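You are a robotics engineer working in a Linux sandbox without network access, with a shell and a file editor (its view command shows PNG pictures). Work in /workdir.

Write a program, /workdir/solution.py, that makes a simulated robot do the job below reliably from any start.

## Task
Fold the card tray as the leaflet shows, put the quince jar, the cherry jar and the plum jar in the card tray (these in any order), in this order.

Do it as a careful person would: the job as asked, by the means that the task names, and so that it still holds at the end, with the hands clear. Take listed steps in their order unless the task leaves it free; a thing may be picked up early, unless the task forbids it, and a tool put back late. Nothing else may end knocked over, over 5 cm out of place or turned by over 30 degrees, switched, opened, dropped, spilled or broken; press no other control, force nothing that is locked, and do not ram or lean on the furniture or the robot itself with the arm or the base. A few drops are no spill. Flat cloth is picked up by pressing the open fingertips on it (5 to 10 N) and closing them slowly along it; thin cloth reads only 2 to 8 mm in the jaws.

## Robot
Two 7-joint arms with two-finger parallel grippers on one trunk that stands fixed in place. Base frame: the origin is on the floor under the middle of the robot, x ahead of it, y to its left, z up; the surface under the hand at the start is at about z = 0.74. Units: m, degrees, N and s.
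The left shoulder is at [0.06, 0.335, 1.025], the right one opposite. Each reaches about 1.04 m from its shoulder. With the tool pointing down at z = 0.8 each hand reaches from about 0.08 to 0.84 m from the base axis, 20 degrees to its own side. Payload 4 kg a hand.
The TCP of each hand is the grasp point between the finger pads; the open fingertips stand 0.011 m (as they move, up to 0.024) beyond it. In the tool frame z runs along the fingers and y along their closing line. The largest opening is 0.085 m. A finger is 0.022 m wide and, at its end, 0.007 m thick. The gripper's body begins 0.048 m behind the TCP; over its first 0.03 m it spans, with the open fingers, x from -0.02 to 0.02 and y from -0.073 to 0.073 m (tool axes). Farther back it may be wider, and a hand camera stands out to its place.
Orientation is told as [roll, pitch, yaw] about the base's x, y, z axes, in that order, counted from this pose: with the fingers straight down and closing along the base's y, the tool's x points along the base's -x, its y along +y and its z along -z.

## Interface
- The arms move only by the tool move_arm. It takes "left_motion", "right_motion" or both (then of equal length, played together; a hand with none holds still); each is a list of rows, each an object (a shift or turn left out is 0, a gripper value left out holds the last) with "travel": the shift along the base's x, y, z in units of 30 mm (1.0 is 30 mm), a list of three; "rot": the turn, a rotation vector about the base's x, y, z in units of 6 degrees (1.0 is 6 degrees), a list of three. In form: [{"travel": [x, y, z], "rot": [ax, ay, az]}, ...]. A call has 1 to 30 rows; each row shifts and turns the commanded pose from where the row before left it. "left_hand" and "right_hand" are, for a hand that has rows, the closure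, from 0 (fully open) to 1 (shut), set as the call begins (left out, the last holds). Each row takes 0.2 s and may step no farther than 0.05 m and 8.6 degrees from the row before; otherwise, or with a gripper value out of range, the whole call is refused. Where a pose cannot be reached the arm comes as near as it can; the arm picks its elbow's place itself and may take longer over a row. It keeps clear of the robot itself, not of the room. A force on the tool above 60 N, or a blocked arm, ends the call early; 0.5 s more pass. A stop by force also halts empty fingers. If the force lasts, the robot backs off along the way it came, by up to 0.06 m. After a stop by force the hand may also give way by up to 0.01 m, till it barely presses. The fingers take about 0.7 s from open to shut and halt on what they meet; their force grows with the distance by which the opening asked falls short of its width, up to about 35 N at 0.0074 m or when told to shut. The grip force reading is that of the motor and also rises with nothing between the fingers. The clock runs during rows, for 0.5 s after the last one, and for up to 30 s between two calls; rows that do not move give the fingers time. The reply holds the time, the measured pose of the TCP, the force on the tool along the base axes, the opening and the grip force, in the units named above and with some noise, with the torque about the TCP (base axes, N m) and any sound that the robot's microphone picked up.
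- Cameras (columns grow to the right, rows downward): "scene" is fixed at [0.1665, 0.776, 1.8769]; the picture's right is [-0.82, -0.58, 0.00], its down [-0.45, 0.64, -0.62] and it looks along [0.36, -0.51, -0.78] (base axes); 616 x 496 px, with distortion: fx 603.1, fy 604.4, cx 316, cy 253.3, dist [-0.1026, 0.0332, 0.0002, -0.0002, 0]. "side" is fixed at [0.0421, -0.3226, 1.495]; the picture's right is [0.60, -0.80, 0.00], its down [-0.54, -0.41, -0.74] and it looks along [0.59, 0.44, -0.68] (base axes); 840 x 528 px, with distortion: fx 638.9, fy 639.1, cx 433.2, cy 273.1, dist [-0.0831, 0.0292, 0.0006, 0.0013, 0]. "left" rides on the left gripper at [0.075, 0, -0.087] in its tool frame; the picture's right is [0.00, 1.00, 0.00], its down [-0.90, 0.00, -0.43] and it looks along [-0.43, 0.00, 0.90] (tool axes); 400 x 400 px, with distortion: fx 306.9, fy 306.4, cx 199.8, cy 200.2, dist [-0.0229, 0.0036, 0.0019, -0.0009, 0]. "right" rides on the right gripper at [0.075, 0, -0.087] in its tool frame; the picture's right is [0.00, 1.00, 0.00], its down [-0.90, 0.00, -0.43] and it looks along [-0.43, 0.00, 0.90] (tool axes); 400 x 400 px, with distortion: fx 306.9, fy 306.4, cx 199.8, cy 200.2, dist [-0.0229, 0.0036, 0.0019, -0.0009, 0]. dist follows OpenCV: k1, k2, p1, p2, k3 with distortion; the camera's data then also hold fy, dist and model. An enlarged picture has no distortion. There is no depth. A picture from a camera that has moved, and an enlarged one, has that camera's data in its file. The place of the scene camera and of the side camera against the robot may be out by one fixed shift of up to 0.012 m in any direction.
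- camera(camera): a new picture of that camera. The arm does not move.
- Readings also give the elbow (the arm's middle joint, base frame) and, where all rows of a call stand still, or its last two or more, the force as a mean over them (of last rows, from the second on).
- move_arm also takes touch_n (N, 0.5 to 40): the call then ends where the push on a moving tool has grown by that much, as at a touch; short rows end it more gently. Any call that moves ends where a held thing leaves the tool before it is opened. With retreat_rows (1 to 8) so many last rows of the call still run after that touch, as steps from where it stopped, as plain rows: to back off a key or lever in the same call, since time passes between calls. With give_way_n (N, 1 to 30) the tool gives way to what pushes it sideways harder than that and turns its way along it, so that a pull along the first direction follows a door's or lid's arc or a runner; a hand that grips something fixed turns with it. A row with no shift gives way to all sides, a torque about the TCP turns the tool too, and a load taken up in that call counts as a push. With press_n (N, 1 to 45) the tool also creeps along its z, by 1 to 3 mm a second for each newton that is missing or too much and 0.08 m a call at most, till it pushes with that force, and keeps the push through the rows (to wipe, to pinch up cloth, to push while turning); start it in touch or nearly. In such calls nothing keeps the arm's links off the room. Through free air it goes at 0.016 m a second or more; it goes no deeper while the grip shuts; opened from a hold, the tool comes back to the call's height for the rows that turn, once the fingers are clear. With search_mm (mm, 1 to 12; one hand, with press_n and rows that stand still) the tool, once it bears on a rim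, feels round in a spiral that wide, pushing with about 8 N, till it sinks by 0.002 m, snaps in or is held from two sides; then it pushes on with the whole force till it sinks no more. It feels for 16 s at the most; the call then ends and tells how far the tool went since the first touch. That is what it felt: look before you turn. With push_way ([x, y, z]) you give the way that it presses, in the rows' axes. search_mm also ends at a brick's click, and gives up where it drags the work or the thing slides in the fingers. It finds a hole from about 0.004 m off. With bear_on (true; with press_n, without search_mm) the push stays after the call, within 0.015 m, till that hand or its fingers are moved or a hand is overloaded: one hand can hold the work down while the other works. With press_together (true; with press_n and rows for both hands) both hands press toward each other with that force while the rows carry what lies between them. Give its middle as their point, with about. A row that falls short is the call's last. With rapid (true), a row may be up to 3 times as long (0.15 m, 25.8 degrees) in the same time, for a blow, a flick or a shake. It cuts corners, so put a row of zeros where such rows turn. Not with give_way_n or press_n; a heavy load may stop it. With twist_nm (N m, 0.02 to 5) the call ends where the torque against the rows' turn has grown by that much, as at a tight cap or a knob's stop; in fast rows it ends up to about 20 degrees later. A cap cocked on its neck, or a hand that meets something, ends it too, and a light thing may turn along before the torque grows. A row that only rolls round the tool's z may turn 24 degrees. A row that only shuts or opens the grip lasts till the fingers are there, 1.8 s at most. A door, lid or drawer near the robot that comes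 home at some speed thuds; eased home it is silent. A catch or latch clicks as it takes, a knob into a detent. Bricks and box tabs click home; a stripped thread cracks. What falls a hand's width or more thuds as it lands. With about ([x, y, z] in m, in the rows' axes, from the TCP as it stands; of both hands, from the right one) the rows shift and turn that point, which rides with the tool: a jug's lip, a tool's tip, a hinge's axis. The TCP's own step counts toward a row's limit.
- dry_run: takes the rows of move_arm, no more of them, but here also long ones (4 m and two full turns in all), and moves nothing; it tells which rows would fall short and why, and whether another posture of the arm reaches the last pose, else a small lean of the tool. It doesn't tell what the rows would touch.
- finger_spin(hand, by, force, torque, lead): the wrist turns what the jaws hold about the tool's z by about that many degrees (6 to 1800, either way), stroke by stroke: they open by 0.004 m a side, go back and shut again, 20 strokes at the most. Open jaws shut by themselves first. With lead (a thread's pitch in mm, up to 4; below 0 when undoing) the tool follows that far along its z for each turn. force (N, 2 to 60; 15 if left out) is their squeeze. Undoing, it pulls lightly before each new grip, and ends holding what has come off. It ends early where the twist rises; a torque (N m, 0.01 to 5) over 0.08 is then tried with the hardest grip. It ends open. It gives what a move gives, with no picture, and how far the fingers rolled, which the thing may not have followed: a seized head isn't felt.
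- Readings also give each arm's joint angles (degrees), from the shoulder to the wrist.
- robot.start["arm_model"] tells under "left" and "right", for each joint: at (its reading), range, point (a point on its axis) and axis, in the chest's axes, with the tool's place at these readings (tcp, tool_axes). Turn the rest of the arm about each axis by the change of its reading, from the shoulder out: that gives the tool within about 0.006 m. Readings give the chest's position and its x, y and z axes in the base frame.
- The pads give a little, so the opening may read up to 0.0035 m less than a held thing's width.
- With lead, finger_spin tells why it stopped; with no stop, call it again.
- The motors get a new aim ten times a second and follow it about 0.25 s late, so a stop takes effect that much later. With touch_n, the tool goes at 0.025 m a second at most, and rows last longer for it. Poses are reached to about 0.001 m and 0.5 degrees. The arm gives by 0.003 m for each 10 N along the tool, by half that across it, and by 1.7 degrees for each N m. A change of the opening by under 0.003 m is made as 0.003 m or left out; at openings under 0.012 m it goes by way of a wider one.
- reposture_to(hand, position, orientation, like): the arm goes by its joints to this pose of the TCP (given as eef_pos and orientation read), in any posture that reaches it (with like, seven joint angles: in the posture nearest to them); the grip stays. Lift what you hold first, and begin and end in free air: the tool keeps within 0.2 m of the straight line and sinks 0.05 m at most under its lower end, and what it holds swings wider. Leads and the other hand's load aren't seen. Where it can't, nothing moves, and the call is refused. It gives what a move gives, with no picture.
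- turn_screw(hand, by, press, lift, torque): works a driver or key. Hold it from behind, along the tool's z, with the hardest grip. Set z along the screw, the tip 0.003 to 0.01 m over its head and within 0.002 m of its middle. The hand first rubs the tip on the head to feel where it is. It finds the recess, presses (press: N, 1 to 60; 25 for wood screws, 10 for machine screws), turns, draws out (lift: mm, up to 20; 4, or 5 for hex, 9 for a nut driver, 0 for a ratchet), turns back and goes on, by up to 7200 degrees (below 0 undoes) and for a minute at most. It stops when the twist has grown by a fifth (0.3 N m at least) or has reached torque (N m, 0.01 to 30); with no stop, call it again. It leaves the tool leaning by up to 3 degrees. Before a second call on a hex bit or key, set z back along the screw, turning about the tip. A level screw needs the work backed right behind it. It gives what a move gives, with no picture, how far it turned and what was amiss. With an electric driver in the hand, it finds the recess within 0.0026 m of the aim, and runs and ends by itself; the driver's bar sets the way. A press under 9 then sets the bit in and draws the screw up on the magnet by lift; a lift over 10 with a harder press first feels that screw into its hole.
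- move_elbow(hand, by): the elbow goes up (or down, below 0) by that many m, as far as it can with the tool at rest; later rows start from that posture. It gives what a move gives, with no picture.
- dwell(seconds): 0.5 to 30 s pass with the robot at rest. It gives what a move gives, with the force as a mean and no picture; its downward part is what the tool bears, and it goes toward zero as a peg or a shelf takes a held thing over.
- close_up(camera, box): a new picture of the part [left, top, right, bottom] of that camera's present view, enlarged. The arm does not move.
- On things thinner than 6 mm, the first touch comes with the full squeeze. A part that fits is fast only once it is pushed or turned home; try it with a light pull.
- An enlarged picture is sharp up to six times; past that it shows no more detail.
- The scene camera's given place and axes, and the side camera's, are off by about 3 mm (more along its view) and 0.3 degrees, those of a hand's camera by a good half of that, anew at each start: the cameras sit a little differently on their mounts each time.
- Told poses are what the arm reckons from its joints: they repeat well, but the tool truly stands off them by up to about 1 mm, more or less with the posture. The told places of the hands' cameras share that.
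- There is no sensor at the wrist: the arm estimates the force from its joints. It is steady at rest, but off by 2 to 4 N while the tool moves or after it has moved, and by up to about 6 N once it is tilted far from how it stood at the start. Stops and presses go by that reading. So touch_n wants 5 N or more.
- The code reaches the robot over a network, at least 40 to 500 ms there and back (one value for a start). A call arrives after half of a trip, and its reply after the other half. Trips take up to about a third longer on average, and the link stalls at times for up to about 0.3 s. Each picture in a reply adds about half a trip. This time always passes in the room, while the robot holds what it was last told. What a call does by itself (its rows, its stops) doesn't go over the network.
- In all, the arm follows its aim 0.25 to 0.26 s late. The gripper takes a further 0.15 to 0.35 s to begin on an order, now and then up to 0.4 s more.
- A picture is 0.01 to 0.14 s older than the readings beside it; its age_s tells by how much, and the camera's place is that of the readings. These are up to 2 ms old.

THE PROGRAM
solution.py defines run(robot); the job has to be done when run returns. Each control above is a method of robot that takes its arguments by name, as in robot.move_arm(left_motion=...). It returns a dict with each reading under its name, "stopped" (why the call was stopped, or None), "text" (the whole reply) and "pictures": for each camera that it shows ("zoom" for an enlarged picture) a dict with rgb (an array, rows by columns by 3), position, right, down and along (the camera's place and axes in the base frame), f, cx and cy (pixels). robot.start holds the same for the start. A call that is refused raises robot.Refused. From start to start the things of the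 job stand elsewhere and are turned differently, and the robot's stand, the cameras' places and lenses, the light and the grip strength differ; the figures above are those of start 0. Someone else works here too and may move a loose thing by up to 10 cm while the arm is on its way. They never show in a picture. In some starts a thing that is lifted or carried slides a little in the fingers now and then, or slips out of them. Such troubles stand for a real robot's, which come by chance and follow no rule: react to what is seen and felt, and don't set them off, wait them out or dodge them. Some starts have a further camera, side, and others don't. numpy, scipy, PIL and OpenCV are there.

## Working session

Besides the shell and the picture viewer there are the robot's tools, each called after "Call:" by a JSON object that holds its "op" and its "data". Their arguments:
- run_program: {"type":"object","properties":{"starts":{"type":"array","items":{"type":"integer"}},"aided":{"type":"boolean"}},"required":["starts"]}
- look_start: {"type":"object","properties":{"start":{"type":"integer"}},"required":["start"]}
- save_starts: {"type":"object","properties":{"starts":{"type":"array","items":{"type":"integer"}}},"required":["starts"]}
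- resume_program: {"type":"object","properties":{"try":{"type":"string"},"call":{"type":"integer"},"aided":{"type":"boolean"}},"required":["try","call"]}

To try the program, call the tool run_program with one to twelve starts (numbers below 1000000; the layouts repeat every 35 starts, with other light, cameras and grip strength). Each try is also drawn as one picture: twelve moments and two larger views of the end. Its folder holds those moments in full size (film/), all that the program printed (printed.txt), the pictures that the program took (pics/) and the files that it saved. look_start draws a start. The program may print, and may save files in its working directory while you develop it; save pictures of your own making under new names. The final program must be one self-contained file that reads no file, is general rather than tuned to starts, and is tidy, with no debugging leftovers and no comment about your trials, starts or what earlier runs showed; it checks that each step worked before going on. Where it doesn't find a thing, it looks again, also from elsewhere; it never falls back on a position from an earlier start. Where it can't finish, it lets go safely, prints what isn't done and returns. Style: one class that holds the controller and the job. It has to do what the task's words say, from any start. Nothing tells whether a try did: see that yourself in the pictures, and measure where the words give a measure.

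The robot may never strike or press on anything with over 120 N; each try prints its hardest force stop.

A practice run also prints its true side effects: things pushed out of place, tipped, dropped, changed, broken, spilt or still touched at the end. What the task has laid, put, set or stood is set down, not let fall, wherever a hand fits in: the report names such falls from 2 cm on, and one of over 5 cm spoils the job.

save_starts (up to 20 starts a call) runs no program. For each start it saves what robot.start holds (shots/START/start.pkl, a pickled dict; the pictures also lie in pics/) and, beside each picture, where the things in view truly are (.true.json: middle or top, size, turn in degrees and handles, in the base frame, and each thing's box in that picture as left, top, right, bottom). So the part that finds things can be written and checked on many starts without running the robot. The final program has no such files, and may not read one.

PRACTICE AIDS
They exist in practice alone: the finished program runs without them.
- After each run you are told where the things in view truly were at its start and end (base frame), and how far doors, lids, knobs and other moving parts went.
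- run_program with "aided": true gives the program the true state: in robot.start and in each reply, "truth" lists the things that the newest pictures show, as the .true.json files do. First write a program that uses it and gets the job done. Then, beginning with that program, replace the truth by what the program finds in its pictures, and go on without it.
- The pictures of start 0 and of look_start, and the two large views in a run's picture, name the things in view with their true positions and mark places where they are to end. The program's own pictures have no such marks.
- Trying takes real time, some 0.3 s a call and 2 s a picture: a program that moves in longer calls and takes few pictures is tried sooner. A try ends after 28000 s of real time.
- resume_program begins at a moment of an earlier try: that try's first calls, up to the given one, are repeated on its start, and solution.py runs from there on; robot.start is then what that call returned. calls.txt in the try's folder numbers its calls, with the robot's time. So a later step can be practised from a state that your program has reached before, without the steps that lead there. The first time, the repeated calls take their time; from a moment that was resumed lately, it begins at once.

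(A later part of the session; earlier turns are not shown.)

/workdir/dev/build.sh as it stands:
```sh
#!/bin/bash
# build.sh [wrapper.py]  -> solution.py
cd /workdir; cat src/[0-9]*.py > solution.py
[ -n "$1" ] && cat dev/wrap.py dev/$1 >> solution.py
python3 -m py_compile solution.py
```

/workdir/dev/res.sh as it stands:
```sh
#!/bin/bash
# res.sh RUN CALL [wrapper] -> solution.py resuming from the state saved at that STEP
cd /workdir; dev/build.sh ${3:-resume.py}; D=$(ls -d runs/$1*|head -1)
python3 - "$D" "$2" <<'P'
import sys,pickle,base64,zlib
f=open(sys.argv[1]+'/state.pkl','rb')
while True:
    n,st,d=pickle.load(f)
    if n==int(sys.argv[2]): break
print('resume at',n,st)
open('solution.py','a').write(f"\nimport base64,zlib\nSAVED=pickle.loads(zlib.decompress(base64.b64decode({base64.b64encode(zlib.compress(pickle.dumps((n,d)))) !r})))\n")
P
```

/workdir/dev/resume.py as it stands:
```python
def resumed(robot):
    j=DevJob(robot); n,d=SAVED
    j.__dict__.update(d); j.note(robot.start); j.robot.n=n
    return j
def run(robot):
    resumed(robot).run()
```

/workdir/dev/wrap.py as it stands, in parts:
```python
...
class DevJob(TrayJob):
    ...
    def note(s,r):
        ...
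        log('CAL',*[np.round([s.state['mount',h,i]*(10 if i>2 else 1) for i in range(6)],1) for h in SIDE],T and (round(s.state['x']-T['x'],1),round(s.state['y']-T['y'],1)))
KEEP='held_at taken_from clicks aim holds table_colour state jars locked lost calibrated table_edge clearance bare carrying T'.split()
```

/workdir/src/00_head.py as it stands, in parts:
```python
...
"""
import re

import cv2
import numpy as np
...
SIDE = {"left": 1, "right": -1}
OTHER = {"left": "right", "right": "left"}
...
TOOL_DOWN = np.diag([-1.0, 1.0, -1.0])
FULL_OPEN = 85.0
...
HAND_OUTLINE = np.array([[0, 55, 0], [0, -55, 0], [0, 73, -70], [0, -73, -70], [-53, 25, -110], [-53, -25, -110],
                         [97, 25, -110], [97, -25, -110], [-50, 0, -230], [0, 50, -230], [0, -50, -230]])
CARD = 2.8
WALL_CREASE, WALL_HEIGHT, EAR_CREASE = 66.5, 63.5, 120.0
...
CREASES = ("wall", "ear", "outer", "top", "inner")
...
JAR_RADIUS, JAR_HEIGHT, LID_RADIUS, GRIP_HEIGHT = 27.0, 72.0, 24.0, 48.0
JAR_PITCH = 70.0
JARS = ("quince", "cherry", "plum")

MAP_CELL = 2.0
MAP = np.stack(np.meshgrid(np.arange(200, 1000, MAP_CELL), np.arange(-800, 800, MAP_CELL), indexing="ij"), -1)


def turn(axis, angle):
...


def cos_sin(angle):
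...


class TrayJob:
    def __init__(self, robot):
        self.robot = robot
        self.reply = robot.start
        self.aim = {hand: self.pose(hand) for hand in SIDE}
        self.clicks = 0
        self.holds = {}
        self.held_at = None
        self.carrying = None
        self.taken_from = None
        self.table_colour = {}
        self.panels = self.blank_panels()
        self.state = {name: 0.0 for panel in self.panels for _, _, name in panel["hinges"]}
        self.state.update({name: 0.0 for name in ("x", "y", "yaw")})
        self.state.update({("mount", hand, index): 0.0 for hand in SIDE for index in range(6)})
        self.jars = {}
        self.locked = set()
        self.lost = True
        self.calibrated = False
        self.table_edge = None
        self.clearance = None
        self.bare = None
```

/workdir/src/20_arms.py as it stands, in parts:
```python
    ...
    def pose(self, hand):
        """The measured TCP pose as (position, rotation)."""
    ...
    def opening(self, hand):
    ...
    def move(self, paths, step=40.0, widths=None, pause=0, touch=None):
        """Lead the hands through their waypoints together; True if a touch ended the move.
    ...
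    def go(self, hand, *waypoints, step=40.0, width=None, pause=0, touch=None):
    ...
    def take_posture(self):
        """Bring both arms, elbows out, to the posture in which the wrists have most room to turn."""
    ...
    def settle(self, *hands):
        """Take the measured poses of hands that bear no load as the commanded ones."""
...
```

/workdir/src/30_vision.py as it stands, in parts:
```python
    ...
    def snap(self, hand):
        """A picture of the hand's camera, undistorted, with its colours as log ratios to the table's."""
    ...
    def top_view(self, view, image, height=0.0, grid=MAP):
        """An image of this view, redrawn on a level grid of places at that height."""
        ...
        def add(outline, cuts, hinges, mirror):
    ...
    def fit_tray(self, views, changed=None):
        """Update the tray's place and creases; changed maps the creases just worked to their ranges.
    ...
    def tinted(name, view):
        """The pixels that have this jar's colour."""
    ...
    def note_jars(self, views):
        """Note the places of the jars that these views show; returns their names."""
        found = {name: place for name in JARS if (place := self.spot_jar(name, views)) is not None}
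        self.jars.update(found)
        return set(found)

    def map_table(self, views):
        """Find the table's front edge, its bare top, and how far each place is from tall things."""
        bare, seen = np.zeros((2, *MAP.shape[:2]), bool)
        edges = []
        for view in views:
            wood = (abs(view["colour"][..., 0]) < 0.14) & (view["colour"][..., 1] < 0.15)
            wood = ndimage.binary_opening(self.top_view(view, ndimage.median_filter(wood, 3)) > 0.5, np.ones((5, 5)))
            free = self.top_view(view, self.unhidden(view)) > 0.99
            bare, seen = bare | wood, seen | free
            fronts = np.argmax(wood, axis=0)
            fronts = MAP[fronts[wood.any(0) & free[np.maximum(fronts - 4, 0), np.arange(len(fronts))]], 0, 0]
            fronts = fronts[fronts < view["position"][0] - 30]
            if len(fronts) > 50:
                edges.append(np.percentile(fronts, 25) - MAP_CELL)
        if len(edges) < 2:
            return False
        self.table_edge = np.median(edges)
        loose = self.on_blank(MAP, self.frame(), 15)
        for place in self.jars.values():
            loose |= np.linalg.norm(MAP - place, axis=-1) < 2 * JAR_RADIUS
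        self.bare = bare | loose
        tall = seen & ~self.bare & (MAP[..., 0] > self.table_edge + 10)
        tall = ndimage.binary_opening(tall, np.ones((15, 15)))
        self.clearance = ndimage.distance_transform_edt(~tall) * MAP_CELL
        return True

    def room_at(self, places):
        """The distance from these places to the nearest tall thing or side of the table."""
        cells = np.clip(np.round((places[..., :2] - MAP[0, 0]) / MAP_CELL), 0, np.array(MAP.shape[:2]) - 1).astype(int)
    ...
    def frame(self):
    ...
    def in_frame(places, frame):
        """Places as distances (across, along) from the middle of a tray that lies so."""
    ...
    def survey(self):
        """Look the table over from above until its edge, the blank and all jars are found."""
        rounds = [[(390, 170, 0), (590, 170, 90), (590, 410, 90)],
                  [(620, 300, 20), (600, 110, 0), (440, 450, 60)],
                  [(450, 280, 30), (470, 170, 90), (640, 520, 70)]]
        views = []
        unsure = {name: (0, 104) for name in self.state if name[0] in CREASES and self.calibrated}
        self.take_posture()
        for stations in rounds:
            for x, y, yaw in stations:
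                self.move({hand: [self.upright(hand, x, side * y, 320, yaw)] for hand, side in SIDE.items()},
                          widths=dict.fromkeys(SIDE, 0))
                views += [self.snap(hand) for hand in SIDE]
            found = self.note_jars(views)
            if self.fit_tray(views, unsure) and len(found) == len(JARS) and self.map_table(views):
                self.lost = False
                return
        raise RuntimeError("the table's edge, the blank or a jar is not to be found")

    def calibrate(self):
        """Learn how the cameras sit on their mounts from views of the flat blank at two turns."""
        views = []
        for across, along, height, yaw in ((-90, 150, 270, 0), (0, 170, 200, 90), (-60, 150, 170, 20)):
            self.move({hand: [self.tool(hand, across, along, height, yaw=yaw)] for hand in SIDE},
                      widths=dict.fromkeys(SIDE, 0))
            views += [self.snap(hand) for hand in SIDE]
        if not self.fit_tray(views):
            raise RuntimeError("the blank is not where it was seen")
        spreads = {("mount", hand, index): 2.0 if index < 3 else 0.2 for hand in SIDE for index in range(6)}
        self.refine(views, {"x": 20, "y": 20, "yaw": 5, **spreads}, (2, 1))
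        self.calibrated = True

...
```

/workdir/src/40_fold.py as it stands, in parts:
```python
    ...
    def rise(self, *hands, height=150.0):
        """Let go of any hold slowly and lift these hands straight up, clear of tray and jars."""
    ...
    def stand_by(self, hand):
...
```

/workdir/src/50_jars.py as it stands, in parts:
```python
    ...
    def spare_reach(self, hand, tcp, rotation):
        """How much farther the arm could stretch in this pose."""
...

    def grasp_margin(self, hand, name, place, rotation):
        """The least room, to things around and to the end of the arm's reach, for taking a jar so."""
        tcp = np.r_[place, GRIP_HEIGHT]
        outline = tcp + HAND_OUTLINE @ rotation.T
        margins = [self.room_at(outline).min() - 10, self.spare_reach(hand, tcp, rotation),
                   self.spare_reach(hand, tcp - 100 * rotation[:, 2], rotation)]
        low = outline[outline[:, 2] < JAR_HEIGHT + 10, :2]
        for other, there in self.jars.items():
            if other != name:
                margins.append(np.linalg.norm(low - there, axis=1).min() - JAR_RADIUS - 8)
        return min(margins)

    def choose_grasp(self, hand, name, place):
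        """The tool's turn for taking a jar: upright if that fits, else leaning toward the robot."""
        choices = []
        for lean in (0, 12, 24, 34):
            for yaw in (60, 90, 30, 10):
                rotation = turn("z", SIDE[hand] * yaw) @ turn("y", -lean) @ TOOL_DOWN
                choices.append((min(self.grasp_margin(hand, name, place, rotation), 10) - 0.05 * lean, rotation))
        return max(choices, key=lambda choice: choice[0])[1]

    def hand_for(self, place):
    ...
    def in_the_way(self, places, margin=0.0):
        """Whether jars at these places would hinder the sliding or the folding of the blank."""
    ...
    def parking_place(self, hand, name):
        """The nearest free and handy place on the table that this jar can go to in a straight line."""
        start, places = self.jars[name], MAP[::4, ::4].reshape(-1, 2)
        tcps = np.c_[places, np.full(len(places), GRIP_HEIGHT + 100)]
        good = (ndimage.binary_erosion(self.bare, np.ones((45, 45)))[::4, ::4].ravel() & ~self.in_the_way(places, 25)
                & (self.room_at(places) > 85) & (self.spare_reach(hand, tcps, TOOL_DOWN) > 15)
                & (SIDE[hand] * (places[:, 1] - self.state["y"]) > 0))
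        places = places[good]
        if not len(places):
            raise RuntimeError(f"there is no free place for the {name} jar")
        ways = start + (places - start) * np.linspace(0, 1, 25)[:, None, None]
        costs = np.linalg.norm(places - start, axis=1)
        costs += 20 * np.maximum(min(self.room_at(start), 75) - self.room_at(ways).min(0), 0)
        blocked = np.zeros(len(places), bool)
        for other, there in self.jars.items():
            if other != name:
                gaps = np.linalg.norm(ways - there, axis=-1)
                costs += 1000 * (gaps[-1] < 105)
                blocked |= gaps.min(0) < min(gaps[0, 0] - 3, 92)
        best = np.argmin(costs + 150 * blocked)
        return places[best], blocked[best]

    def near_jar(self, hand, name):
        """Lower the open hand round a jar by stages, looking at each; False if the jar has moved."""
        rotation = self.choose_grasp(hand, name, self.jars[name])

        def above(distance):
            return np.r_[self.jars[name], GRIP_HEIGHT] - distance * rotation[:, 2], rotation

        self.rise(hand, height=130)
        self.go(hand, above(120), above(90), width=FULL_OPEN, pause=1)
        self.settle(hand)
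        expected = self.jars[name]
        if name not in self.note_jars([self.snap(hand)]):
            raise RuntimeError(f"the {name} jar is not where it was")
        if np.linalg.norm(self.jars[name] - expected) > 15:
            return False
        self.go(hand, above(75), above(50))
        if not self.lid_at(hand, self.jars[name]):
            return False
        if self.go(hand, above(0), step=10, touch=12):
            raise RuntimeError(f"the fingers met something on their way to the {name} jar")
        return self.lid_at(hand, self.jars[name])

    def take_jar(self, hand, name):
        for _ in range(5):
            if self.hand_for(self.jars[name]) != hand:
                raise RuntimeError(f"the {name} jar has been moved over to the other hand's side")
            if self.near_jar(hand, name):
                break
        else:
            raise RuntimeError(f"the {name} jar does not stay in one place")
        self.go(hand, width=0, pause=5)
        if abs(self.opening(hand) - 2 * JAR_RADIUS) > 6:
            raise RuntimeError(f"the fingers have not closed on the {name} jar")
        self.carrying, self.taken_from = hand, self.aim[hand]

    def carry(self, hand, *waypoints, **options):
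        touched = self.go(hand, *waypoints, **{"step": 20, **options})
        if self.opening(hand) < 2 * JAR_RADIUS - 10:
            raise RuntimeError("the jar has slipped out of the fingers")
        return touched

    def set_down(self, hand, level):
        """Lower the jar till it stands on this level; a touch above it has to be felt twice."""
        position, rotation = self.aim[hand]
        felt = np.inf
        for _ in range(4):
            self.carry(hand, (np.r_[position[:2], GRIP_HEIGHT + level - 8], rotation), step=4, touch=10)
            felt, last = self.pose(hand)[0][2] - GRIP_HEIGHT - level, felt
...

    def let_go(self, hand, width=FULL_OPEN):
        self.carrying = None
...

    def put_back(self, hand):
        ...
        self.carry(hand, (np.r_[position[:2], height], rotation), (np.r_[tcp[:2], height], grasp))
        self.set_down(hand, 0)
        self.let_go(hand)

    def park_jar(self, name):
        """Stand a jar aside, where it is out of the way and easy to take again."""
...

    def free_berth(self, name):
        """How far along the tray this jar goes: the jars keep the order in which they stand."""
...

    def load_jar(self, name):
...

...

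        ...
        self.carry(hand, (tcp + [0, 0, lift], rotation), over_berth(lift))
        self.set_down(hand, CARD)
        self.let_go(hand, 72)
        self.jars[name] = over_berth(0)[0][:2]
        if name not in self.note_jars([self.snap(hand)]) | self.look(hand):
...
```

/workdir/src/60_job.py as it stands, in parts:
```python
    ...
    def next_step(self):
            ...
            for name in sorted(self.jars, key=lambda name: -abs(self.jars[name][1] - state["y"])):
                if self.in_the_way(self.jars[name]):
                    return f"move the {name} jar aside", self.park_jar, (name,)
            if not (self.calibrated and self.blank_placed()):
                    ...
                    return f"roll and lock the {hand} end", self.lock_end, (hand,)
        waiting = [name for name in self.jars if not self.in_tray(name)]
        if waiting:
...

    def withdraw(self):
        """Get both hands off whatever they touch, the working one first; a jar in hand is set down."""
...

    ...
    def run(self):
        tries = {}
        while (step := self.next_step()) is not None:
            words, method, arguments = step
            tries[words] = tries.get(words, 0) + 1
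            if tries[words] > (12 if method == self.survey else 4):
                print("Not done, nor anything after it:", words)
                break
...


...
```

```bash
cd /workdir; cp -r src /tmp/src_before_lying; python3 - <<'P'
import re
def sub(f,a,b,n=1):
    s=open(f).read(); assert s.count(a)>=1,(f,a); 
    if n==1: assert s.count(a)==1,(f,a,s.count(a))
    open(f,'w').write(s.replace(a,b))
H,V,J,B='src/00_head.py','src/30_vision.py','src/50_jars.py','src/60_job.py'
sub(H,'JARS = ("quince", "cherry", "plum")\n','''JARS = ("quince", "cherry", "plum")
# A lying jar from above, as bands of (weight of strong colour, span toward the lid, span from the axis).
LYING_PATTERN = [(1.0, (27.5, 35.5), (0, 22)), (0.8, (-28, 19), (0, 21)), (-0.9, (21.5, 25.5), (10, 26)),
                 (-0.5, (-36, 40), (26, 33)), (-0.3, (39, 46), (0, 26)), (-0.3, (-42, -34), (0, 26))]
''')
sub(H,'''        self.locked = set()
''','''        self.fallen = set()
        self.loaded_jars = set()
        self.locked = set()
        self.tries = Counter()
''')
sub(H,'import re\n','import re\nfrom collections import Counter\n')
sub(V,'''        self.jars.update(found)
        return set(found)
''','''        self.jars.update(found)
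        self.fallen -= set(found)
        return set(found)

    def note_fallen(self, name, views):
        """Note roughly where the colour of a jar that shows no upright lid lies on the table."""
        evidence = sum(self.top_view(view, self.tinted(name, view), JAR_RADIUS) for view in views)
        evidence = ndimage.gaussian_filter(evidence * (self.bare & (self.clearance > 10)), 8)
        if evidence.max() < 0.15:
            return False
        self.jars[name] = MAP[np.unravel_index(evidence.argmax(), evidence.shape)]
        self.fallen.add(name)
        return True

    def match_fallen(self, view, place):
        """The best match for a lying jar near this place, as (score, bearing of its lid, its middle)."""
        offsets = np.moveaxis(np.mgrid[-90:91, -90:91], 0, -1)
        green, blue = view["colour"][..., 0], view["colour"][..., 1]
        strength = self.top_view(view, np.hypot(green, blue) * (green < 0.08), 38, place + offsets)
        strength = np.minimum(strength / max(np.percentile(strength[40:-40, 40:-40], 96), 0.3), 1)
        matches = []
        for heading in range(0, 360, 4):
            along, across = np.moveaxis(self.in_frame(offsets[32:-32, 32:-32], np.array([0, 0, heading])), -1, 0)
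            kernel = np.zeros(along.shape, np.float32)
            for weight, (low, high), (inner, outer) in LYING_PATTERN:
                band = (along > low) & (along < high) & (abs(across) >= inner) & (abs(across) < outer)
                kernel[band] += weight / band.sum()
            score = cv2.filter2D(strength, -1, kernel, borderType=cv2.BORDER_CONSTANT)[40:-40, 40:-40]
            matches.append((score.max(), heading, place + offsets[40:-40, 40:-40][np.unravel_index(score.argmax(), score.shape)]))
        return max(matches, key=lambda match: match[0])
''')
s=open(V).read(); a=s.index('        views = []\n        unsure ='); b=s.index('    def calibrate')
s=s[:a]+'''        views = []
        unsure = {name: (0, 104) for name in self.state if name[0] in CREASES and self.calibrated
                  and name[1] not in self.locked and not (name[0] == "wall" and self.locked)}
        self.take_posture()
        for stations in rounds:
            for x, y, yaw in stations:
                self.move({hand: [self.upright(hand, x, side * y, 320, yaw)] for hand, side in SIDE.items()},
                          widths=dict.fromkeys(SIDE, 0))
                views += [self.snap(hand) for hand in SIDE]
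            missing = set(JARS) - self.note_jars(views)
            if self.bare is not None:
                missing = {name for name in missing if not self.note_fallen(name, views)}
            if missing and stations is not rounds[-1]:
                continue
            self.jars = {name: place for name, place in self.jars.items() if name not in missing}
            if self.fit_tray(views, unsure) and (self.bare is not None or self.map_table(views)):
                self.lost = False
                return
        raise RuntimeError("the table's edge or the blank is not to be found")

'''+s[b:]
open(V,'w').write(s)

s=open(J).read(); a=s.index('    def grasp_margin'); b=s.index('    def choose_grasp')
s=s[:a]+'''    def gap_at(self, places, name, side_of):
        """How far these places are from the other jars and from the locked tray's walls.

        Behind a wall, as seen from the place side_of, the gap counts as negative.
        """
        def outside(points):
            return (abs(self.in_frame(points, self.frame())) - [WALL_CREASE, 118]).max(-1)

        gaps = outside(places) * np.sign(outside(side_of)) if self.locked else np.full(places.shape[:-1], np.inf)
        for other, there in self.jars.items():
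            if other != name:
                gaps = np.minimum(gaps, np.linalg.norm(places - there, axis=-1) - JAR_RADIUS - 15 * (other in self.fallen))
        return gaps

    def grasp_margin(self, hand, name, tcp, rotation):
        """The least room, to things around and to the end of the arm's reach, for taking a jar so."""
        outline = tcp + HAND_OUTLINE @ rotation.T
        low = outline[outline[:, 2] < JAR_HEIGHT + 10, :2]
        return min(self.room_at(outline).min() - 10, self.gap_at(low, name, tcp[:2]).min() - 8,
                   self.spare_reach(hand, tcp, rotation), self.spare_reach(hand, tcp - 100 * rotation[:, 2], rotation))

'''+s[b:]
open(J,'w').write(s)
sub(J,'''    def choose_grasp(self, hand, name, place):
        """The tool's turn for taking a jar: upright if that fits, else leaning toward the robot."""
        choices = []
        for lean in (0, 12, 24, 34):
            for yaw in (60, 90, 30, 10):
                rotation = turn("z", SIDE[hand] * yaw) @ turn("y", -lean) @ TOOL_DOWN
                choices.append((min(self.grasp_margin(hand, name, place, rotation), 10) - 0.05 * lean, rotation))
''','''    def choose_grasp(self, hand, name, height=GRIP_HEIGHT, yaws=(60, 90, 30, 10, 120, 150)):
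        """The tool's turn for taking a jar: upright if that fits, else leaning toward the robot."""
        tcp, choices = np.r_[self.jars[name], height], []
        for lean in (0, 12, 24, 34):
            for yaw in yaws:
                rotation = turn("z", SIDE[hand] * yaw) @ turn("y", -lean if yaw <= 90 else lean) @ TOOL_DOWN
                choices.append((min(self.grasp_margin(hand, name, tcp, rotation), 10) - 0.05 * lean, rotation))
''')
sub(J,'self.choose_grasp(hand, name, self.jars[name])','self.choose_grasp(hand, name)',2)
s=open(J).read(); a=s.index('        ways = start + (places'); b=s.index('    def near_jar')
s=s[:a]+'''        ways = start + (places - start) * np.linspace(0, 1, 25)[:, None, None]
        costs = np.linalg.norm(places - start, axis=1) + 150 * self.blocked(name, ways)
        costs += 20 * np.maximum(min(self.room_at(start), 75) - self.room_at(ways).min(0), 0)
        costs += 1000 * (self.gap_at(places, name, places) < 78)
        return places[np.argmin(costs)]

    def blocked(self, name, ways):
        """Whether a jar has to be lifted over something on these ways from its place."""
        gaps = self.gap_at(ways, name, self.jars[name])
        return gaps.min(0) < np.minimum(gaps[0] - 3, 65)

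'''+s[b:]
a=s.index('        self.go(hand, width=0, pause=5)\n'); b=s.index('    def carry')
s=s[:a]+'''        self.grip(hand, name, 2 * JAR_RADIUS)

    def grip(self, hand, name, width):
        self.go(hand, width=0, pause=5)
        if abs(self.opening(hand) - width) > 6:
            raise RuntimeError(f"the fingers have not closed on the {name} jar")
        self.carrying, self.taken_from = hand, self.aim[hand]
        self.loaded_jars.discard(name)

'''+s[b:]
a=s.index('    def set_down'); b=s.index('    def let_go')
s=s[:a]+'''    def set_down(self, hand, height):
        """Lower the jar till it bears, as it should at this height; a touch above that has to be felt twice."""
        position, rotation = self.aim[hand]
        felt = np.inf
        for _ in range(4):
            self.carry(hand, (np.r_[position[:2], height - 8], rotation), step=4, touch=10)
            felt, last = self.pose(hand)[0][2] - height, felt
            if felt < 3 or abs(felt - last) < 3:
                break
        if felt > 30:
            raise RuntimeError("the jar met something on its way down")

'''+s[b:]
a=s.index('        self.set_down(hand, 0)\n        self.let_go(hand)\n\n    def park_jar')
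s=s[:a]+'''        self.set_down(hand, tcp[2])
        self.let_go(hand)

    def shift_jar(self, hand, name, place, spin=np.eye(3)):
        """Carry the jar in hand to this place on the table, no higher than need be, and leave it there."""
        tcp, rotation = self.aim[hand]
        lift = JAR_HEIGHT + 20 if self.blocked(name, np.linspace(self.jars[name], place, 25)) else 22
        self.carry(hand, (tcp + [0, 0, lift], rotation), (np.r_[place, tcp[2] + lift], spin @ rotation))
        self.set_down(hand, tcp[2])
        self.let_go(hand)
        self.jars[name] = place

    def park_jar(self, name):
        """Stand a jar aside, where it is out of the way and easy to take again."""
        hand = self.hand_for(self.jars[name])
        if hand in self.holds or OTHER[hand] not in self.holds:
            self.stand_by(OTHER[hand])
        self.take_jar(hand, name)
        self.shift_jar(hand, name, self.parking_place(hand, name))
        if name not in self.note_jars([self.snap(hand)]):
            raise RuntimeError(f"the {name} jar does not stand where it was put")

    def study_fallen(self, hand, name):
        """Look at a lying jar from right above to note its middle; returns the bearing of its lid."""
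        rotation = turn("z", SIDE[hand] * 135) @ TOOL_DOWN
        self.rise(hand)
        for _ in range(4):
            expected = self.jars[name]
            self.go(hand, (np.r_[expected, 160] - 65 * rotation[:, 0], rotation), width=FULL_OPEN, pause=1)
            view = self.snap(hand)
            if name in self.note_jars([view]):
                raise RuntimeError(f"the {name} jar is standing after all")
            score, heading, self.jars[name] = self.match_fallen(view, expected)
            if score > 0.75 and np.linalg.norm(self.jars[name] - expected) < 10:
                return heading
        raise RuntimeError(f"it is not clear how the {name} jar lies")

    def take_fallen(self, hand, name, tcp, rotation, width):
        def above(distance):
            return tcp - distance * rotation[:, 2], rotation

        self.go(hand, above(150), above(75))
        self.settle(hand)
        if self.go(hand, above(0), step=8, touch=12):
            raise RuntimeError(f"the fingers met something on their way to the {name} jar")
        self.grip(hand, name, width)

    def swinging_place(self, hand, name):
        """A place beyond the tray's end with room for the hand to lean far to the left and to the right."""
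        places = np.array([(self.table_edge + across, self.state["y"] + SIDE[hand] * along)
                           for across in range(60, 300, 10) for along in (310, 350, 390)])
        strips = places[:, None] + [(x, y) for x in (-60, 0, 60) for y in range(-160, 161, 40)]
        margins = np.minimum(self.gap_at(strips, name, strips) - 15, self.room_at(strips) - 15).min(1)
        for lean in (-45, 45):
            spare = self.spare_reach(hand, np.c_[places, np.full(len(places), 70)], turn("x", lean) @ TOOL_DOWN)
            margins = np.minimum(margins, np.minimum(spare - 25, 350 - spare))
        if margins.max() < 0:
            raise RuntimeError(f"there is no room to stand the {name} jar up")
        return places[np.argmax(np.minimum(margins, 25) - 0.02 * np.linalg.norm(places - self.jars[name], axis=1))]

    def stand_up(self, name):
        """Lay a fallen jar clear, take it leaning toward its lid, and swing the hand as far the other way."""
        hand = self.hand_for(self.jars[name])
        place = self.swinging_place(hand, name)
        self.stand_by(OTHER[hand])
        heading = self.study_fallen(hand, name)
        yaws = [(SIDE[hand] * heading + quarter + 8) % 180 - 8 for quarter in (0, 90)]
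        rotation = self.choose_grasp(hand, name, JAR_RADIUS + 3, yaws)
        by_its_ends = abs(rotation[:2, 1] @ cos_sin(heading)) > 0.7
        self.take_fallen(hand, name, np.r_[self.jars[name], JAR_RADIUS + 3], rotation,
                         JAR_HEIGHT if by_its_ends else 2 * JAR_RADIUS)
        self.shift_jar(hand, name, place, turn("z", SIDE[hand] * (-yaws[1] if by_its_ends else 90 - yaws[0])))

        heading = self.study_fallen(hand, name)
        axes = turn("z", heading)
        upright = turn("z", SIDE[hand] * (SIDE[hand] * heading % 180)) @ TOOL_DOWN
        before, after = (axes @ turn("y", lean) @ axes.T @ upright for lean in (45, -45))
        tcp = np.r_[self.jars[name], JAR_RADIUS + 3] + axes[:, 0] * (GRIP_HEIGHT - JAR_HEIGHT / 2 - 4)
        self.take_fallen(hand, name, tcp, before, 2 * JAR_RADIUS)
        self.carry(hand, (tcp + [0, 0, 38], before), (tcp + [0, 0, 38], after))
        self.set_down(hand, GRIP_HEIGHT - 4)
        self.let_go(hand)
        self.go(hand, self.upright(hand, *tcp[:2], 170, 90))
        if name not in self.note_jars([self.snap(hand)]):
            raise RuntimeError(f"the {name} jar does not stand where it was put")

    def in_tray(self, name):
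        """Whether this jar has been set down in the tray, and was last seen standing there."""
        across, along = abs(self.in_frame(self.jars[name], self.frame()))
        return (name in self.loaded_jars - self.fallen
                and across < WALL_CREASE - JAR_RADIUS + 5 and along < 115 - JAR_RADIUS + 5)

'''+s[s.index('    def free_berth'):]
s=s.replace('''        self.set_down(hand, CARD)
        self.let_go(hand, 72)
''','''        self.set_down(hand, GRIP_HEIGHT + CARD)
        self.let_go(hand, 72)
        self.loaded_jars.add(name)
''')
open(J,'w').write(s)

sub(B,'''                if self.in_the_way(self.jars[name]):
''','''                if self.in_the_way(self.jars[name]) and name in self.fallen:
                    return f"stand the {name} jar up", self.stand_up, (name,)
                if self.in_the_way(self.jars[name]):
''')
s=open(B).read(); a=s.index('        waiting = [name'); b=s.index('    def withdraw')
s=s[:a]+'''        waiting = sorted((name for name in self.jars if not self.in_tray(name)),
                         key=lambda name: (name not in self.fallen, abs(self.free_berth(name))))
        steps = [(f"stand the {name} jar up", self.stand_up, (name,)) if name in self.fallen else
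                 (f"put the {name} jar in the tray", self.load_jar, (name,)) for name in waiting]
        steps += [(f"find the {name} jar", self.survey, ()) for name in JARS if name not in self.jars]
        return min(steps, key=lambda step: self.tries[step[0]] // 2, default=None)

'''+s[b:]
s=s.replace('''        tries = {}
''','').replace('''            tries[words] = tries.get(words, 0) + 1
            if tries[words] > (12 if method == self.survey else 4):
''','''            self.tries[words] += 1
            if self.tries[words] > (15 if self.lost else 6):
''')
open(B,'w').write(s)
sub('dev/wrap.py',"KEEP='held_at","KEEP='fallen loaded_jars tries held_at")
P
cat > dev/r1.py <<'E'
def run(robot):
    j=resumed(robot); j.loaded_jars={'quince','plum'}; j.run()
E
dev/res.sh 055_start1 395 r1.py
```

```text
resume at 395 look the table over
```

Call:
{"op": "resume_program", "data": {"try": "055_start1", "call": 395, "aided": true}}

```text
start 1: the program crashed; ended at 829 s after 0 calls; force stops 0; side effects: harvest cherry was dropped, not set down; cherry jar was let fall 6 cm into its place; picture: runs/057_start1/film.png
truly, at the start (base frame, m): card tray middle [0.614, -0.018, 0.741], turned 65.0 degrees; quince jar middle [0.593, 0.339, 0.776], turned 22.0 degrees; card tray inside top [0.61, -0.016, 0.743], turned 65.0 degrees; cherry jar middle [0.619, -0.319, 0.776], turned -16.0 degrees; plum jar middle [0.749, -0.3, 0.776], turned 88.0 degrees; card tray right back ear middle [0.59, 0.159, 0.741], turned to 0.0 degrees (shut 90.0, open 0.0); card tray left inner wall middle [0.518, -0.22, 0.741], turned to 0.0 degrees (shut 90.0, open 0.0); card tray left wall top middle [0.532, -0.189, 0.741], turned to 0.0 degrees (shut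 90.0, open 0.0); card tray back wall middle [0.525, 0.024, 0.741], turned to 0.0 degrees (shut 90.0, open 0.0); card tray left outer wall middle [0.547, -0.158, 0.741], turned to 0.0 degrees (shut 90.0, open 0.0); card tray right outer wall middle [0.68, 0.123, 0.741], turned to 0.0 degrees (shut 90.0, open 0.0); card tray left back ear middle [0.462, -0.112, 0.741], turned to 0.0 degrees (shut 90.0, open 0.0); card tray right wall top middle [0.695, 0.154, 0.741], turned to 0.0 degrees (shut 90.0, open 0.0); card tray left front ear middle [0.637, -0.194, 0.741], turned to 0.0 degrees (shut 90.0, open 0.0); card tray right inner wall middle [0.709, 0.185, 0.741], turned to 0.0 degrees (shut 90.0, open 0.0); card tray right front ear middle [0.765, 0.077, 0.741], turned to 0.0 degrees (shut 90.0, open 0.0)
truly, at the end (base frame, m): card tray middle [0.566, 0.07, 0.741], turned 90.0 degrees; quince jar middle [0.568, 0.144, 0.779], turned 51.0 degrees; card tray inside top [0.562, 0.07, 0.743], turned 90.0 degrees; cherry jar middle [0.62, -0.431, 0.767], turned 2.0 degrees; plum jar middle [0.568, 0.071, 0.779], turned 59.0 degrees; card tray right wall top middle [0.566, 0.191, 0.804], turned to 93.8 degrees (shut 90.0, open 0.0); card tray left wall top middle [0.566, -0.05, 0.804], turned to 93.7 degrees (shut 90.0, open 0.0); card tray right back ear middle [0.529, 0.19, 0.772], turned to 89.6 degrees (shut 90.0, open 0.0); card tray right outer wall middle [0.566, 0.194, 0.773], turned to 89.6 degrees (shut 90.0, open 0.0); card tray left back ear middle [0.53, -0.05, 0.772], turned to 89.6 degrees (shut 90.0, open 0.0); card tray left outer wall middle [0.566, -0.053, 0.773], turned to 89.6 degrees (shut 90.0, open 0.0); card tray right inner wall middle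 [0.566, 0.187, 0.773], turned to 85.6 degrees (shut 90.0, open 0.0); card tray left inner wall middle [0.566, -0.046, 0.773], turned to 85.6 degrees (shut 90.0, open 0.0); card tray right front ear middle [0.603, 0.191, 0.772], turned to 89.6 degrees (shut 90.0, open 0.0); card tray left front ear middle [0.603, -0.05, 0.772], turned to 89.6 degrees (shut 90.0, open 0.0); card tray back wall middle [0.5, 0.07, 0.773], turned to 90.2 degrees (shut 90.0, open 0.0)
truly, parts that move: card tray right back ear turns from 90 (shut) to 0 (open) degrees: 0 at the start, -0.1 to 130.2 on the way, 89.6 at the end; card tray left inner wall turns from 90 (shut) to 0 (open) degrees: 0 at the start, 0 to 109.8 on the way, 85.6 at the end; card tray left wall top turns from 90 (shut) to 0 (open) degrees: 0 at the start, -0.6 to 98.5 on the way, 93.7 at the end; card tray back wall turns from 90 (shut) to 0 (open) degrees: 0 at the start, 0 to 134.1 on the way, 90.2 at the end; card tray left outer wall turns from 90 (shut) to 0 (open) degrees: 0 at the start, 0 to 92.4 on the way, 89.6 at the end; card tray right outer wall turns from 90 (shut) to 0 (open) degrees: 0 at the start, 0 to 91.2 on the way, 89.6 at the end; card tray left back ear turns from 90 (shut) to 0 (open) degrees: 0 at the start, -0.1 to 132 on the way, 89.6 at the end; card tray right wall top turns from 90 (shut) to 0 (open) degrees: 0 at the start, -0.4 to 98.5 on the way, 93.8 at the end
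Traceback (most recent call last):
  File "solution.py", line 1388, in run
    j=resumed(robot); j.loaded_jars={'quince','plum'}; j.run()
      ^^^^^^^
NameError: name 'resumed' is not defined
```

```bash
cd /workdir; { head -3 dev/resume.py; cat <<'E'
def run(robot):
    j=resumed(robot); j.loaded_jars={'quince','plum'}; j.run()
E
} > dev/r1.py; cat dev/r1.py; dev/res.sh 055_start1 395 r1.py
```

```text
def resumed(robot):
    j=DevJob(robot); n,d=SAVED
    j.__dict__.update(d); j.note(robot.start); j.robot.n=n
def run(robot):
    j=resumed(robot); j.loaded_jars={'quince','plum'}; j.run()
resume at 395 look the table over
```

Call:
{"op": "resume_program", "data": {"try": "055_start1", "call": 395, "aided": true}}

```text
start 1: the program crashed; ended at 829 s after 0 calls; force stops 0; side effects: harvest cherry was dropped, not set down; cherry jar was let fall 6 cm into its place; picture: runs/058_start1/film.png
truly, at the start (base frame, m): card tray middle [0.614, -0.018, 0.741], turned 65.0 degrees; quince jar middle [0.593, 0.339, 0.776], turned 22.0 degrees; card tray inside top [0.61, -0.016, 0.743], turned 65.0 degrees; cherry jar middle [0.619, -0.319, 0.776], turned -16.0 degrees; plum jar middle [0.749, -0.3, 0.776], turned 88.0 degrees; card tray right back ear middle [0.59, 0.159, 0.741], turned to 0.0 degrees (shut 90.0, open 0.0); card tray left inner wall middle [0.518, -0.22, 0.741], turned to 0.0 degrees (shut 90.0, open 0.0); card tray left wall top middle [0.532, -0.189, 0.741], turned to 0.0 degrees (shut 90.0, open 0.0); card tray back wall middle [0.525, 0.024, 0.741], turned to 0.0 degrees (shut 90.0, open 0.0); card tray left outer wall middle [0.547, -0.158, 0.741], turned to 0.0 degrees (shut 90.0, open 0.0); card tray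 right outer wall middle [0.68, 0.123, 0.741], turned to 0.0 degrees (shut 90.0, open 0.0); card tray left back ear middle [0.462, -0.112, 0.741], turned to 0.0 degrees (shut 90.0, open 0.0); card tray right wall top middle [0.695, 0.154, 0.741], turned to 0.0 degrees (shut 90.0, open 0.0); card tray left front ear middle [0.637, -0.194, 0.741], turned to 0.0 degrees (shut 90.0, open 0.0); card tray right inner wall middle [0.709, 0.185, 0.741], turned to 0.0 degrees (shut 90.0, open 0.0); card tray right front ear middle [0.765, 0.077, 0.741], turned to 0.0 degrees (shut 90.0, open 0.0)
truly, at the end (base frame, m): card tray middle [0.566, 0.07, 0.741], turned 90.0 degrees; quince jar middle [0.568, 0.144, 0.779], turned 51.0 degrees; card tray inside top [0.562, 0.07, 0.743], turned 90.0 degrees; cherry jar middle [0.62, -0.431, 0.767], turned 2.0 degrees; plum jar middle [0.568, 0.071, 0.779], turned 59.0 degrees; card tray right wall top middle [0.566, 0.191, 0.804], turned to 93.8 degrees (shut 90.0, open 0.0); card tray left wall top middle [0.566, -0.05, 0.804], turned to 93.7 degrees (shut 90.0, open 0.0); card tray right outer wall middle [0.566, 0.194, 0.773], turned to 89.6 degrees (shut 90.0, open 0.0); card tray left outer wall middle [0.566, -0.053, 0.773], turned to 89.6 degrees (shut 90.0, open 0.0); card tray right inner wall middle [0.566, 0.187, 0.773], turned to 85.6 degrees (shut 90.0, open 0.0); card tray left inner wall middle [0.566, -0.046, 0.773], turned to 85.6 degrees (shut 90.0, open 0.0); card tray right front ear middle [0.603, 0.191, 0.772], turned to 89.6 degrees (shut 90.0, open 0.0); card tray back wall middle [0.5, 0.07, 0.773], turned to 90.2 degrees (shut 90.0, open 0.0); card tray front wall middle [0.633, 0.07, 0.773], turned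 to 89.4 degrees (shut 90.0, open 0.0)
truly, parts that move: card tray right back ear turns from 90 (shut) to 0 (open) degrees: 0 at the start, 0 to 0 on the way, 0 at the end; card tray left inner wall turns from 90 (shut) to 0 (open) degrees: 0 at the start, 0 to 85.6 on the way, 85.6 at the end; card tray left wall top turns from 90 (shut) to 0 (open) degrees: 0 at the start, 0 to 93.7 on the way, 93.7 at the end; card tray back wall turns from 90 (shut) to 0 (open) degrees: 0 at the start, 0 to 90.2 on the way, 90.2 at the end; card tray left outer wall turns from 90 (shut) to 0 (open) degrees: 0 at the start, 0 to 89.6 on the way, 89.6 at the end; card tray right outer wall turns from 90 (shut) to 0 (open) degrees: 0 at the start, 0 to 89.6 on the way, 89.6 at the end; card tray left back ear turns from 90 (shut) to 0 (open) degrees: 0 at the start, 0 to 0 on the way, 0 at the end; card tray right wall top turns from 90 (shut) to 0 (open) degrees: 0 at the start, 0 to 93.8 on the way, 93.8 at the end
Traceback (most recent call last):
  File "solution.py", line 1391, in run
    j=resumed(robot); j.loaded_jars={'quince','plum'}; j.run()
                      ^^^^^^^^^^^^^
AttributeError: 'NoneType' object has no attribute 'loaded_jars' and no __dict__ for setting new attributes
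```

```bash
cd /workdir; cat >> dev/wrap.py <<'E'
def resumed(robot):
    j=DevJob(robot); n,d=SAVED
    j.__dict__.update(d); j.note(robot.start); j.robot.n=n
    return j
E
printf 'def run(robot):\n    resumed(robot).run()\n' > dev/resume.py
printf "def run(robot):\n    j=resumed(robot); j.loaded_jars={'quince','plum'}; j.run()\n" > dev/r1.py
dev/res.sh 055_start1 395 r1.py; python3 -m pyflakes solution.py 2>/dev/null | head; grep -n 'def resumed' -A4 solution.py
```

```text
resume at 395 look the table over
1387:def resumed(robot):
1388-    j=DevJob(robot); n,d=SAVED
1389-    j.__dict__.update(d); j.note(robot.start); j.robot.n=n
1390-    return j
1391-def run(robot):
```

Call:
{"op": "resume_program", "data": {"try": "055_start1", "call": 395, "aided": true}}

```text
start 1: the program ran to its end; ended at 952 s after 58 calls; force stops 0; side effects: none; picture: runs/059_start1/film.png
truly, at the start (base frame, m): card tray middle [0.614, -0.018, 0.741], turned 65.0 degrees; quince jar middle [0.593, 0.339, 0.776], turned 22.0 degrees; card tray inside top [0.61, -0.016, 0.743], turned 65.0 degrees; cherry jar middle [0.619, -0.319, 0.776], turned -16.0 degrees; plum jar middle [0.749, -0.3, 0.776], turned 88.0 degrees; card tray right back ear middle [0.59, 0.159, 0.741], turned to 0.0 degrees (shut 90.0, open 0.0); card tray left inner wall middle [0.518, -0.22, 0.741], turned to 0.0 degrees (shut 90.0, open 0.0); card tray left wall top middle [0.532, -0.189, 0.741], turned to 0.0 degrees (shut 90.0, open 0.0); card tray back wall middle [0.525, 0.024, 0.741], turned to 0.0 degrees (shut 90.0, open 0.0); card tray left outer wall middle [0.547, -0.158, 0.741], turned to 0.0 degrees (shut 90.0, open 0.0); card tray right outer wall middle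 [0.68, 0.123, 0.741], turned to 0.0 degrees (shut 90.0, open 0.0); card tray left back ear middle [0.462, -0.112, 0.741], turned to 0.0 degrees (shut 90.0, open 0.0); card tray right wall top middle [0.695, 0.154, 0.741], turned to 0.0 degrees (shut 90.0, open 0.0); card tray left front ear middle [0.637, -0.194, 0.741], turned to 0.0 degrees (shut 90.0, open 0.0); card tray right inner wall middle [0.709, 0.185, 0.741], turned to 0.0 degrees (shut 90.0, open 0.0); card tray right front ear middle [0.765, 0.077, 0.741], turned to 0.0 degrees (shut 90.0, open 0.0)
truly, at the end (base frame, m): card tray middle [0.566, 0.07, 0.741], turned 90.0 degrees; quince jar middle [0.568, 0.144, 0.779], turned 51.0 degrees; card tray inside top [0.562, 0.07, 0.743], turned 90.0 degrees; cherry jar middle [0.568, 0.002, 0.779], turned -55.0 degrees; plum jar middle [0.568, 0.071, 0.779], turned 59.0 degrees; card tray left wall top middle [0.566, -0.05, 0.804], turned to 93.7 degrees (shut 90.0, open 0.0); card tray right wall top middle [0.566, 0.191, 0.804], turned to 93.8 degrees (shut 90.0, open 0.0); card tray left outer wall middle [0.566, -0.053, 0.773], turned to 89.6 degrees (shut 90.0, open 0.0); card tray right outer wall middle [0.566, 0.194, 0.773], turned to 89.6 degrees (shut 90.0, open 0.0); card tray left inner wall middle [0.566, -0.046, 0.773], turned to 85.6 degrees (shut 90.0, open 0.0); card tray right inner wall middle [0.566, 0.187, 0.773], turned to 85.6 degrees (shut 90.0, open 0.0); card tray right front ear middle [0.603, 0.191, 0.772], turned to 89.6 degrees (shut 90.0, open 0.0); card tray back wall middle [0.5, 0.07, 0.773], turned to 90.2 degrees (shut 90.0, open 0.0); card tray front wall middle [0.633, 0.07, 0.773], turned to 89.4 degrees (shut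 90.0, open 0.0)
truly, parts that move: card tray right back ear turns from 90 (shut) to 0 (open) degrees: 0 at the start, 0 to 0 on the way, 0 at the end; card tray left inner wall turns from 90 (shut) to 0 (open) degrees: 0 at the start, 0 to 85.6 on the way, 85.6 at the end; card tray left wall top turns from 90 (shut) to 0 (open) degrees: 0 at the start, 0 to 93.7 on the way, 93.7 at the end; card tray back wall turns from 90 (shut) to 0 (open) degrees: 0 at the start, 0 to 90.2 on the way, 90.2 at the end; card tray left outer wall turns from 90 (shut) to 0 (open) degrees: 0 at the start, 0 to 89.6 on the way, 89.6 at the end; card tray right outer wall turns from 90 (shut) to 0 (open) degrees: 0 at the start, 0 to 89.6 on the way, 89.6 at the end; card tray left back ear turns from 90 (shut) to 0 (open) degrees: 0 at the start, 0 to 89.6 on the way, 89.6 at the end; card tray right wall top turns from 90 (shut) to 0 (open) degrees: 0 at the start, 0 to 93.8 on the way, 93.8 at the end
```

```bash
cd /workdir; sed -E 's/NW=.*\|/|/' runs/059_start1/log.txt | cut -c1-170
```

```text
STEP 395 t=829/0 look the table over edge 449.0 q[568.1 143.5] c[ 616.6 -360.5] p[569.3  68 ] cherry TILT 90
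[396] rise R(-40,-222,239.6) F(-1,-1,-1)  |-1,1,1 a-0 cz-9t90 
[398] rise L(-40,220,240.3) F(1,1,2)  |-1,1,1 a-0 cz-9t90 
[400] survey L(-176,102,320.5) F(-0,1,2) R(-179,-238,319.8) F(-1,-1,-0)  |-1,1,1 a-0 cz-9t90 
[403] survey L(24,101,320.1) F(1,1,2) R(22,-238,320.1) F(-1,-1,-1)  |-1,1,1 a-0 cz-9t90 
[406] survey L(25,342,320.0) F(1,0,2) R(22,-478,319.4) F(-0,1,-1)  |-1,1,1 a-0 cz-9t90 
FIT True mis0.0071 17.2s [567.8  74.9   0.1] err(1.8,4.9,0.1) NW=89 FW=92/89 LNE=85/90 LFE=85/90 RNE=85/90 RFE=85/90 LO=95/90 LT=89/94 LI=90/86 RO=85/90 RT=90/94 RI=88
STEP 408 t=846/41 stand the cherry jar up edge 449.0 q[567.9 144.3] c[ 626 -446.] p[572.5  78.1] cherry TILT 90
[409] stand_by L(-39,220,169.6) F(1,2,2)  |-2,-5,1 a-0 cz-9t90 
[410] study_fallen R(10,-566,147.8) F(-1,-1,-1) w85  |-2,-5,1 a-0 cz-9t90 
[412] study_fallen R(5,-550,147.7) F(-1,-1,-1) w85  |-2,-5,1 a-0 cz-9t90 
[414] take_fallen R(50,-506,92.6) F(-1,-2,1) w85  |-2,-5,1 a-0 cz-9t90 
[415] take_fallen R(51,-506,19.0) F(-0,-0,2) w85  |-2,-5,1 a-0 cz-9t90 
[416] grip R(51,-506,10.8) F(0,-0,2) w54  |-2,-5,1 a-0 cz-9t90 
[417] shift_jar R(60,-391,32.7) F(-2,-1,-1) w54  |-2,-5,1 a-0 cz12t90 
[418] set_down R(61,-390,11.8) F(-2,-2,-0) w54  |-2,-5,1 a-0 cz-9t90 row 8 (right hand): touch
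[419] let_go R(61,-390,20.4) F(-2,-2,0) w85  |-2,-5,1 a-0 cz-9t90 
[420] let_go R(61,-390,79.7) F(-1,-2,0) w85  |-2,-5,1 a-0 cz-9t90 
[421] rise R(60,-389,162.1) F(-1,1,0) w85  |-2,-5,1 a-0 cz-9t90 
[422] study_fallen R(13,-436,147.7) F(-1,-1,-0) w85  |-2,-5,1 a-0 cz-9t90 
[424] take_fallen R(65,-442,73.4) F(1,-1,-2) w85  |-2,-5,1 a-0 cz-9t90 
[425] take_fallen R(64,-389,21.2) F(2,-1,-1) w85  |-2,-5,1 a-0 cz-9t90 
[426] grip R(64,-383,15.5) F(2,-1,-1) w54  |-2,-5,1 a-0 cz-9t90 
[427] stand_up R(66,-412,53.8) F(-1,1,-0) w54  |-2,-5,1 a-0 cz25t1 
[428] set_down R(66,-412,28.9) F(-0,2,3) w53  |-2,-5,1 a-0 row 8 (right hand): touch
[429] let_go R(65,-406,35.2) F(0,2,3) w85  |-2,-5,1 a-0 
[430] let_go R(64,-362,77.2) F(-0,1,2) w85  |-2,-5,1 a-0 
[431] rise R(64,-362,158.9) F(1,1,2) w85  |-2,-5,1 a-0 
[432] stand_up R(63,-397,182.9) F(-1,-0,1) w85  |-2,-5,1 a-0 
STEP 433 t=917/122 put the cherry jar in the tray edge 449.0 q[567.9 144.3] c[ 633.6 -324.5] p[572.5  78.1]
[434] stand_by L(-40,220,170.6) F(0,1,2)  |-2,-5,1 a-0 
[435] near_jar R(64,-400,126.5) F(-2,0,-1) w85  |-2,-5,1 a-0 
[437] near_jar R(65,-397,86.9) F(1,-1,-1) w85  |-2,-5,1 a-0 
[439] near_jar R(65,-398,36.4) F(-0,-0,-1) w85  |-2,-5,1 a-0 
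[441] grip R(65,-398,28.3) F(0,-0,-0) w54  |-2,-5,1 a-0 
[442] load_jar R(0,-70,122.4) F(-1,-0,-3) w54  |-2,-5,1 a-0 cz94t0 
[443] set_down R(-1,-70,31.5) F(-0,0,-2) w54  |-2,-5,1 a-0 row 25 (right hand): touch
[444] let_go R(-1,-69,35.7) F(-1,0,1) w72  |-2,-5,1 a-0 
[445] let_go R(-1,-70,95.7) F(-1,-1,1) w72  |-2,-5,1 a-0 
[446] rise R(-1,-70,158.4) F(-0,-1,-0) w72  |-2,-5,1 a-0 
[448] look R(-0,-140,220.1) F(-1,0,-0)  |-2,-5,1 a-0 
[450] look R(-69,-179,270.2) F(-1,-1,0)  |-2,-5,1 a-0 
FIT True mis0.0006 0.5s [567.2  74.7  -0. ] err(1.2,4.7,-0.0) NW=89 FW=91 LNE=85/90 LFE=85/90 RNE=85/90 RFE=84/90 LO=95/90 LT=89/94 LI=90/86 RO=87 RT=92 RI=88
STEP 451 t=949/168 None edge 449.0 q[567.9 144.3] c[567.7   4.5] p[570.5  77.5]
[452] stand_by L(-40,220,170.4) F(0,1,1)  |-1,-5,1 a0 
[453] stand_by R(-41,-221,170.5) F(-0,-0,-0)  |-1,-5,1 a0 
```

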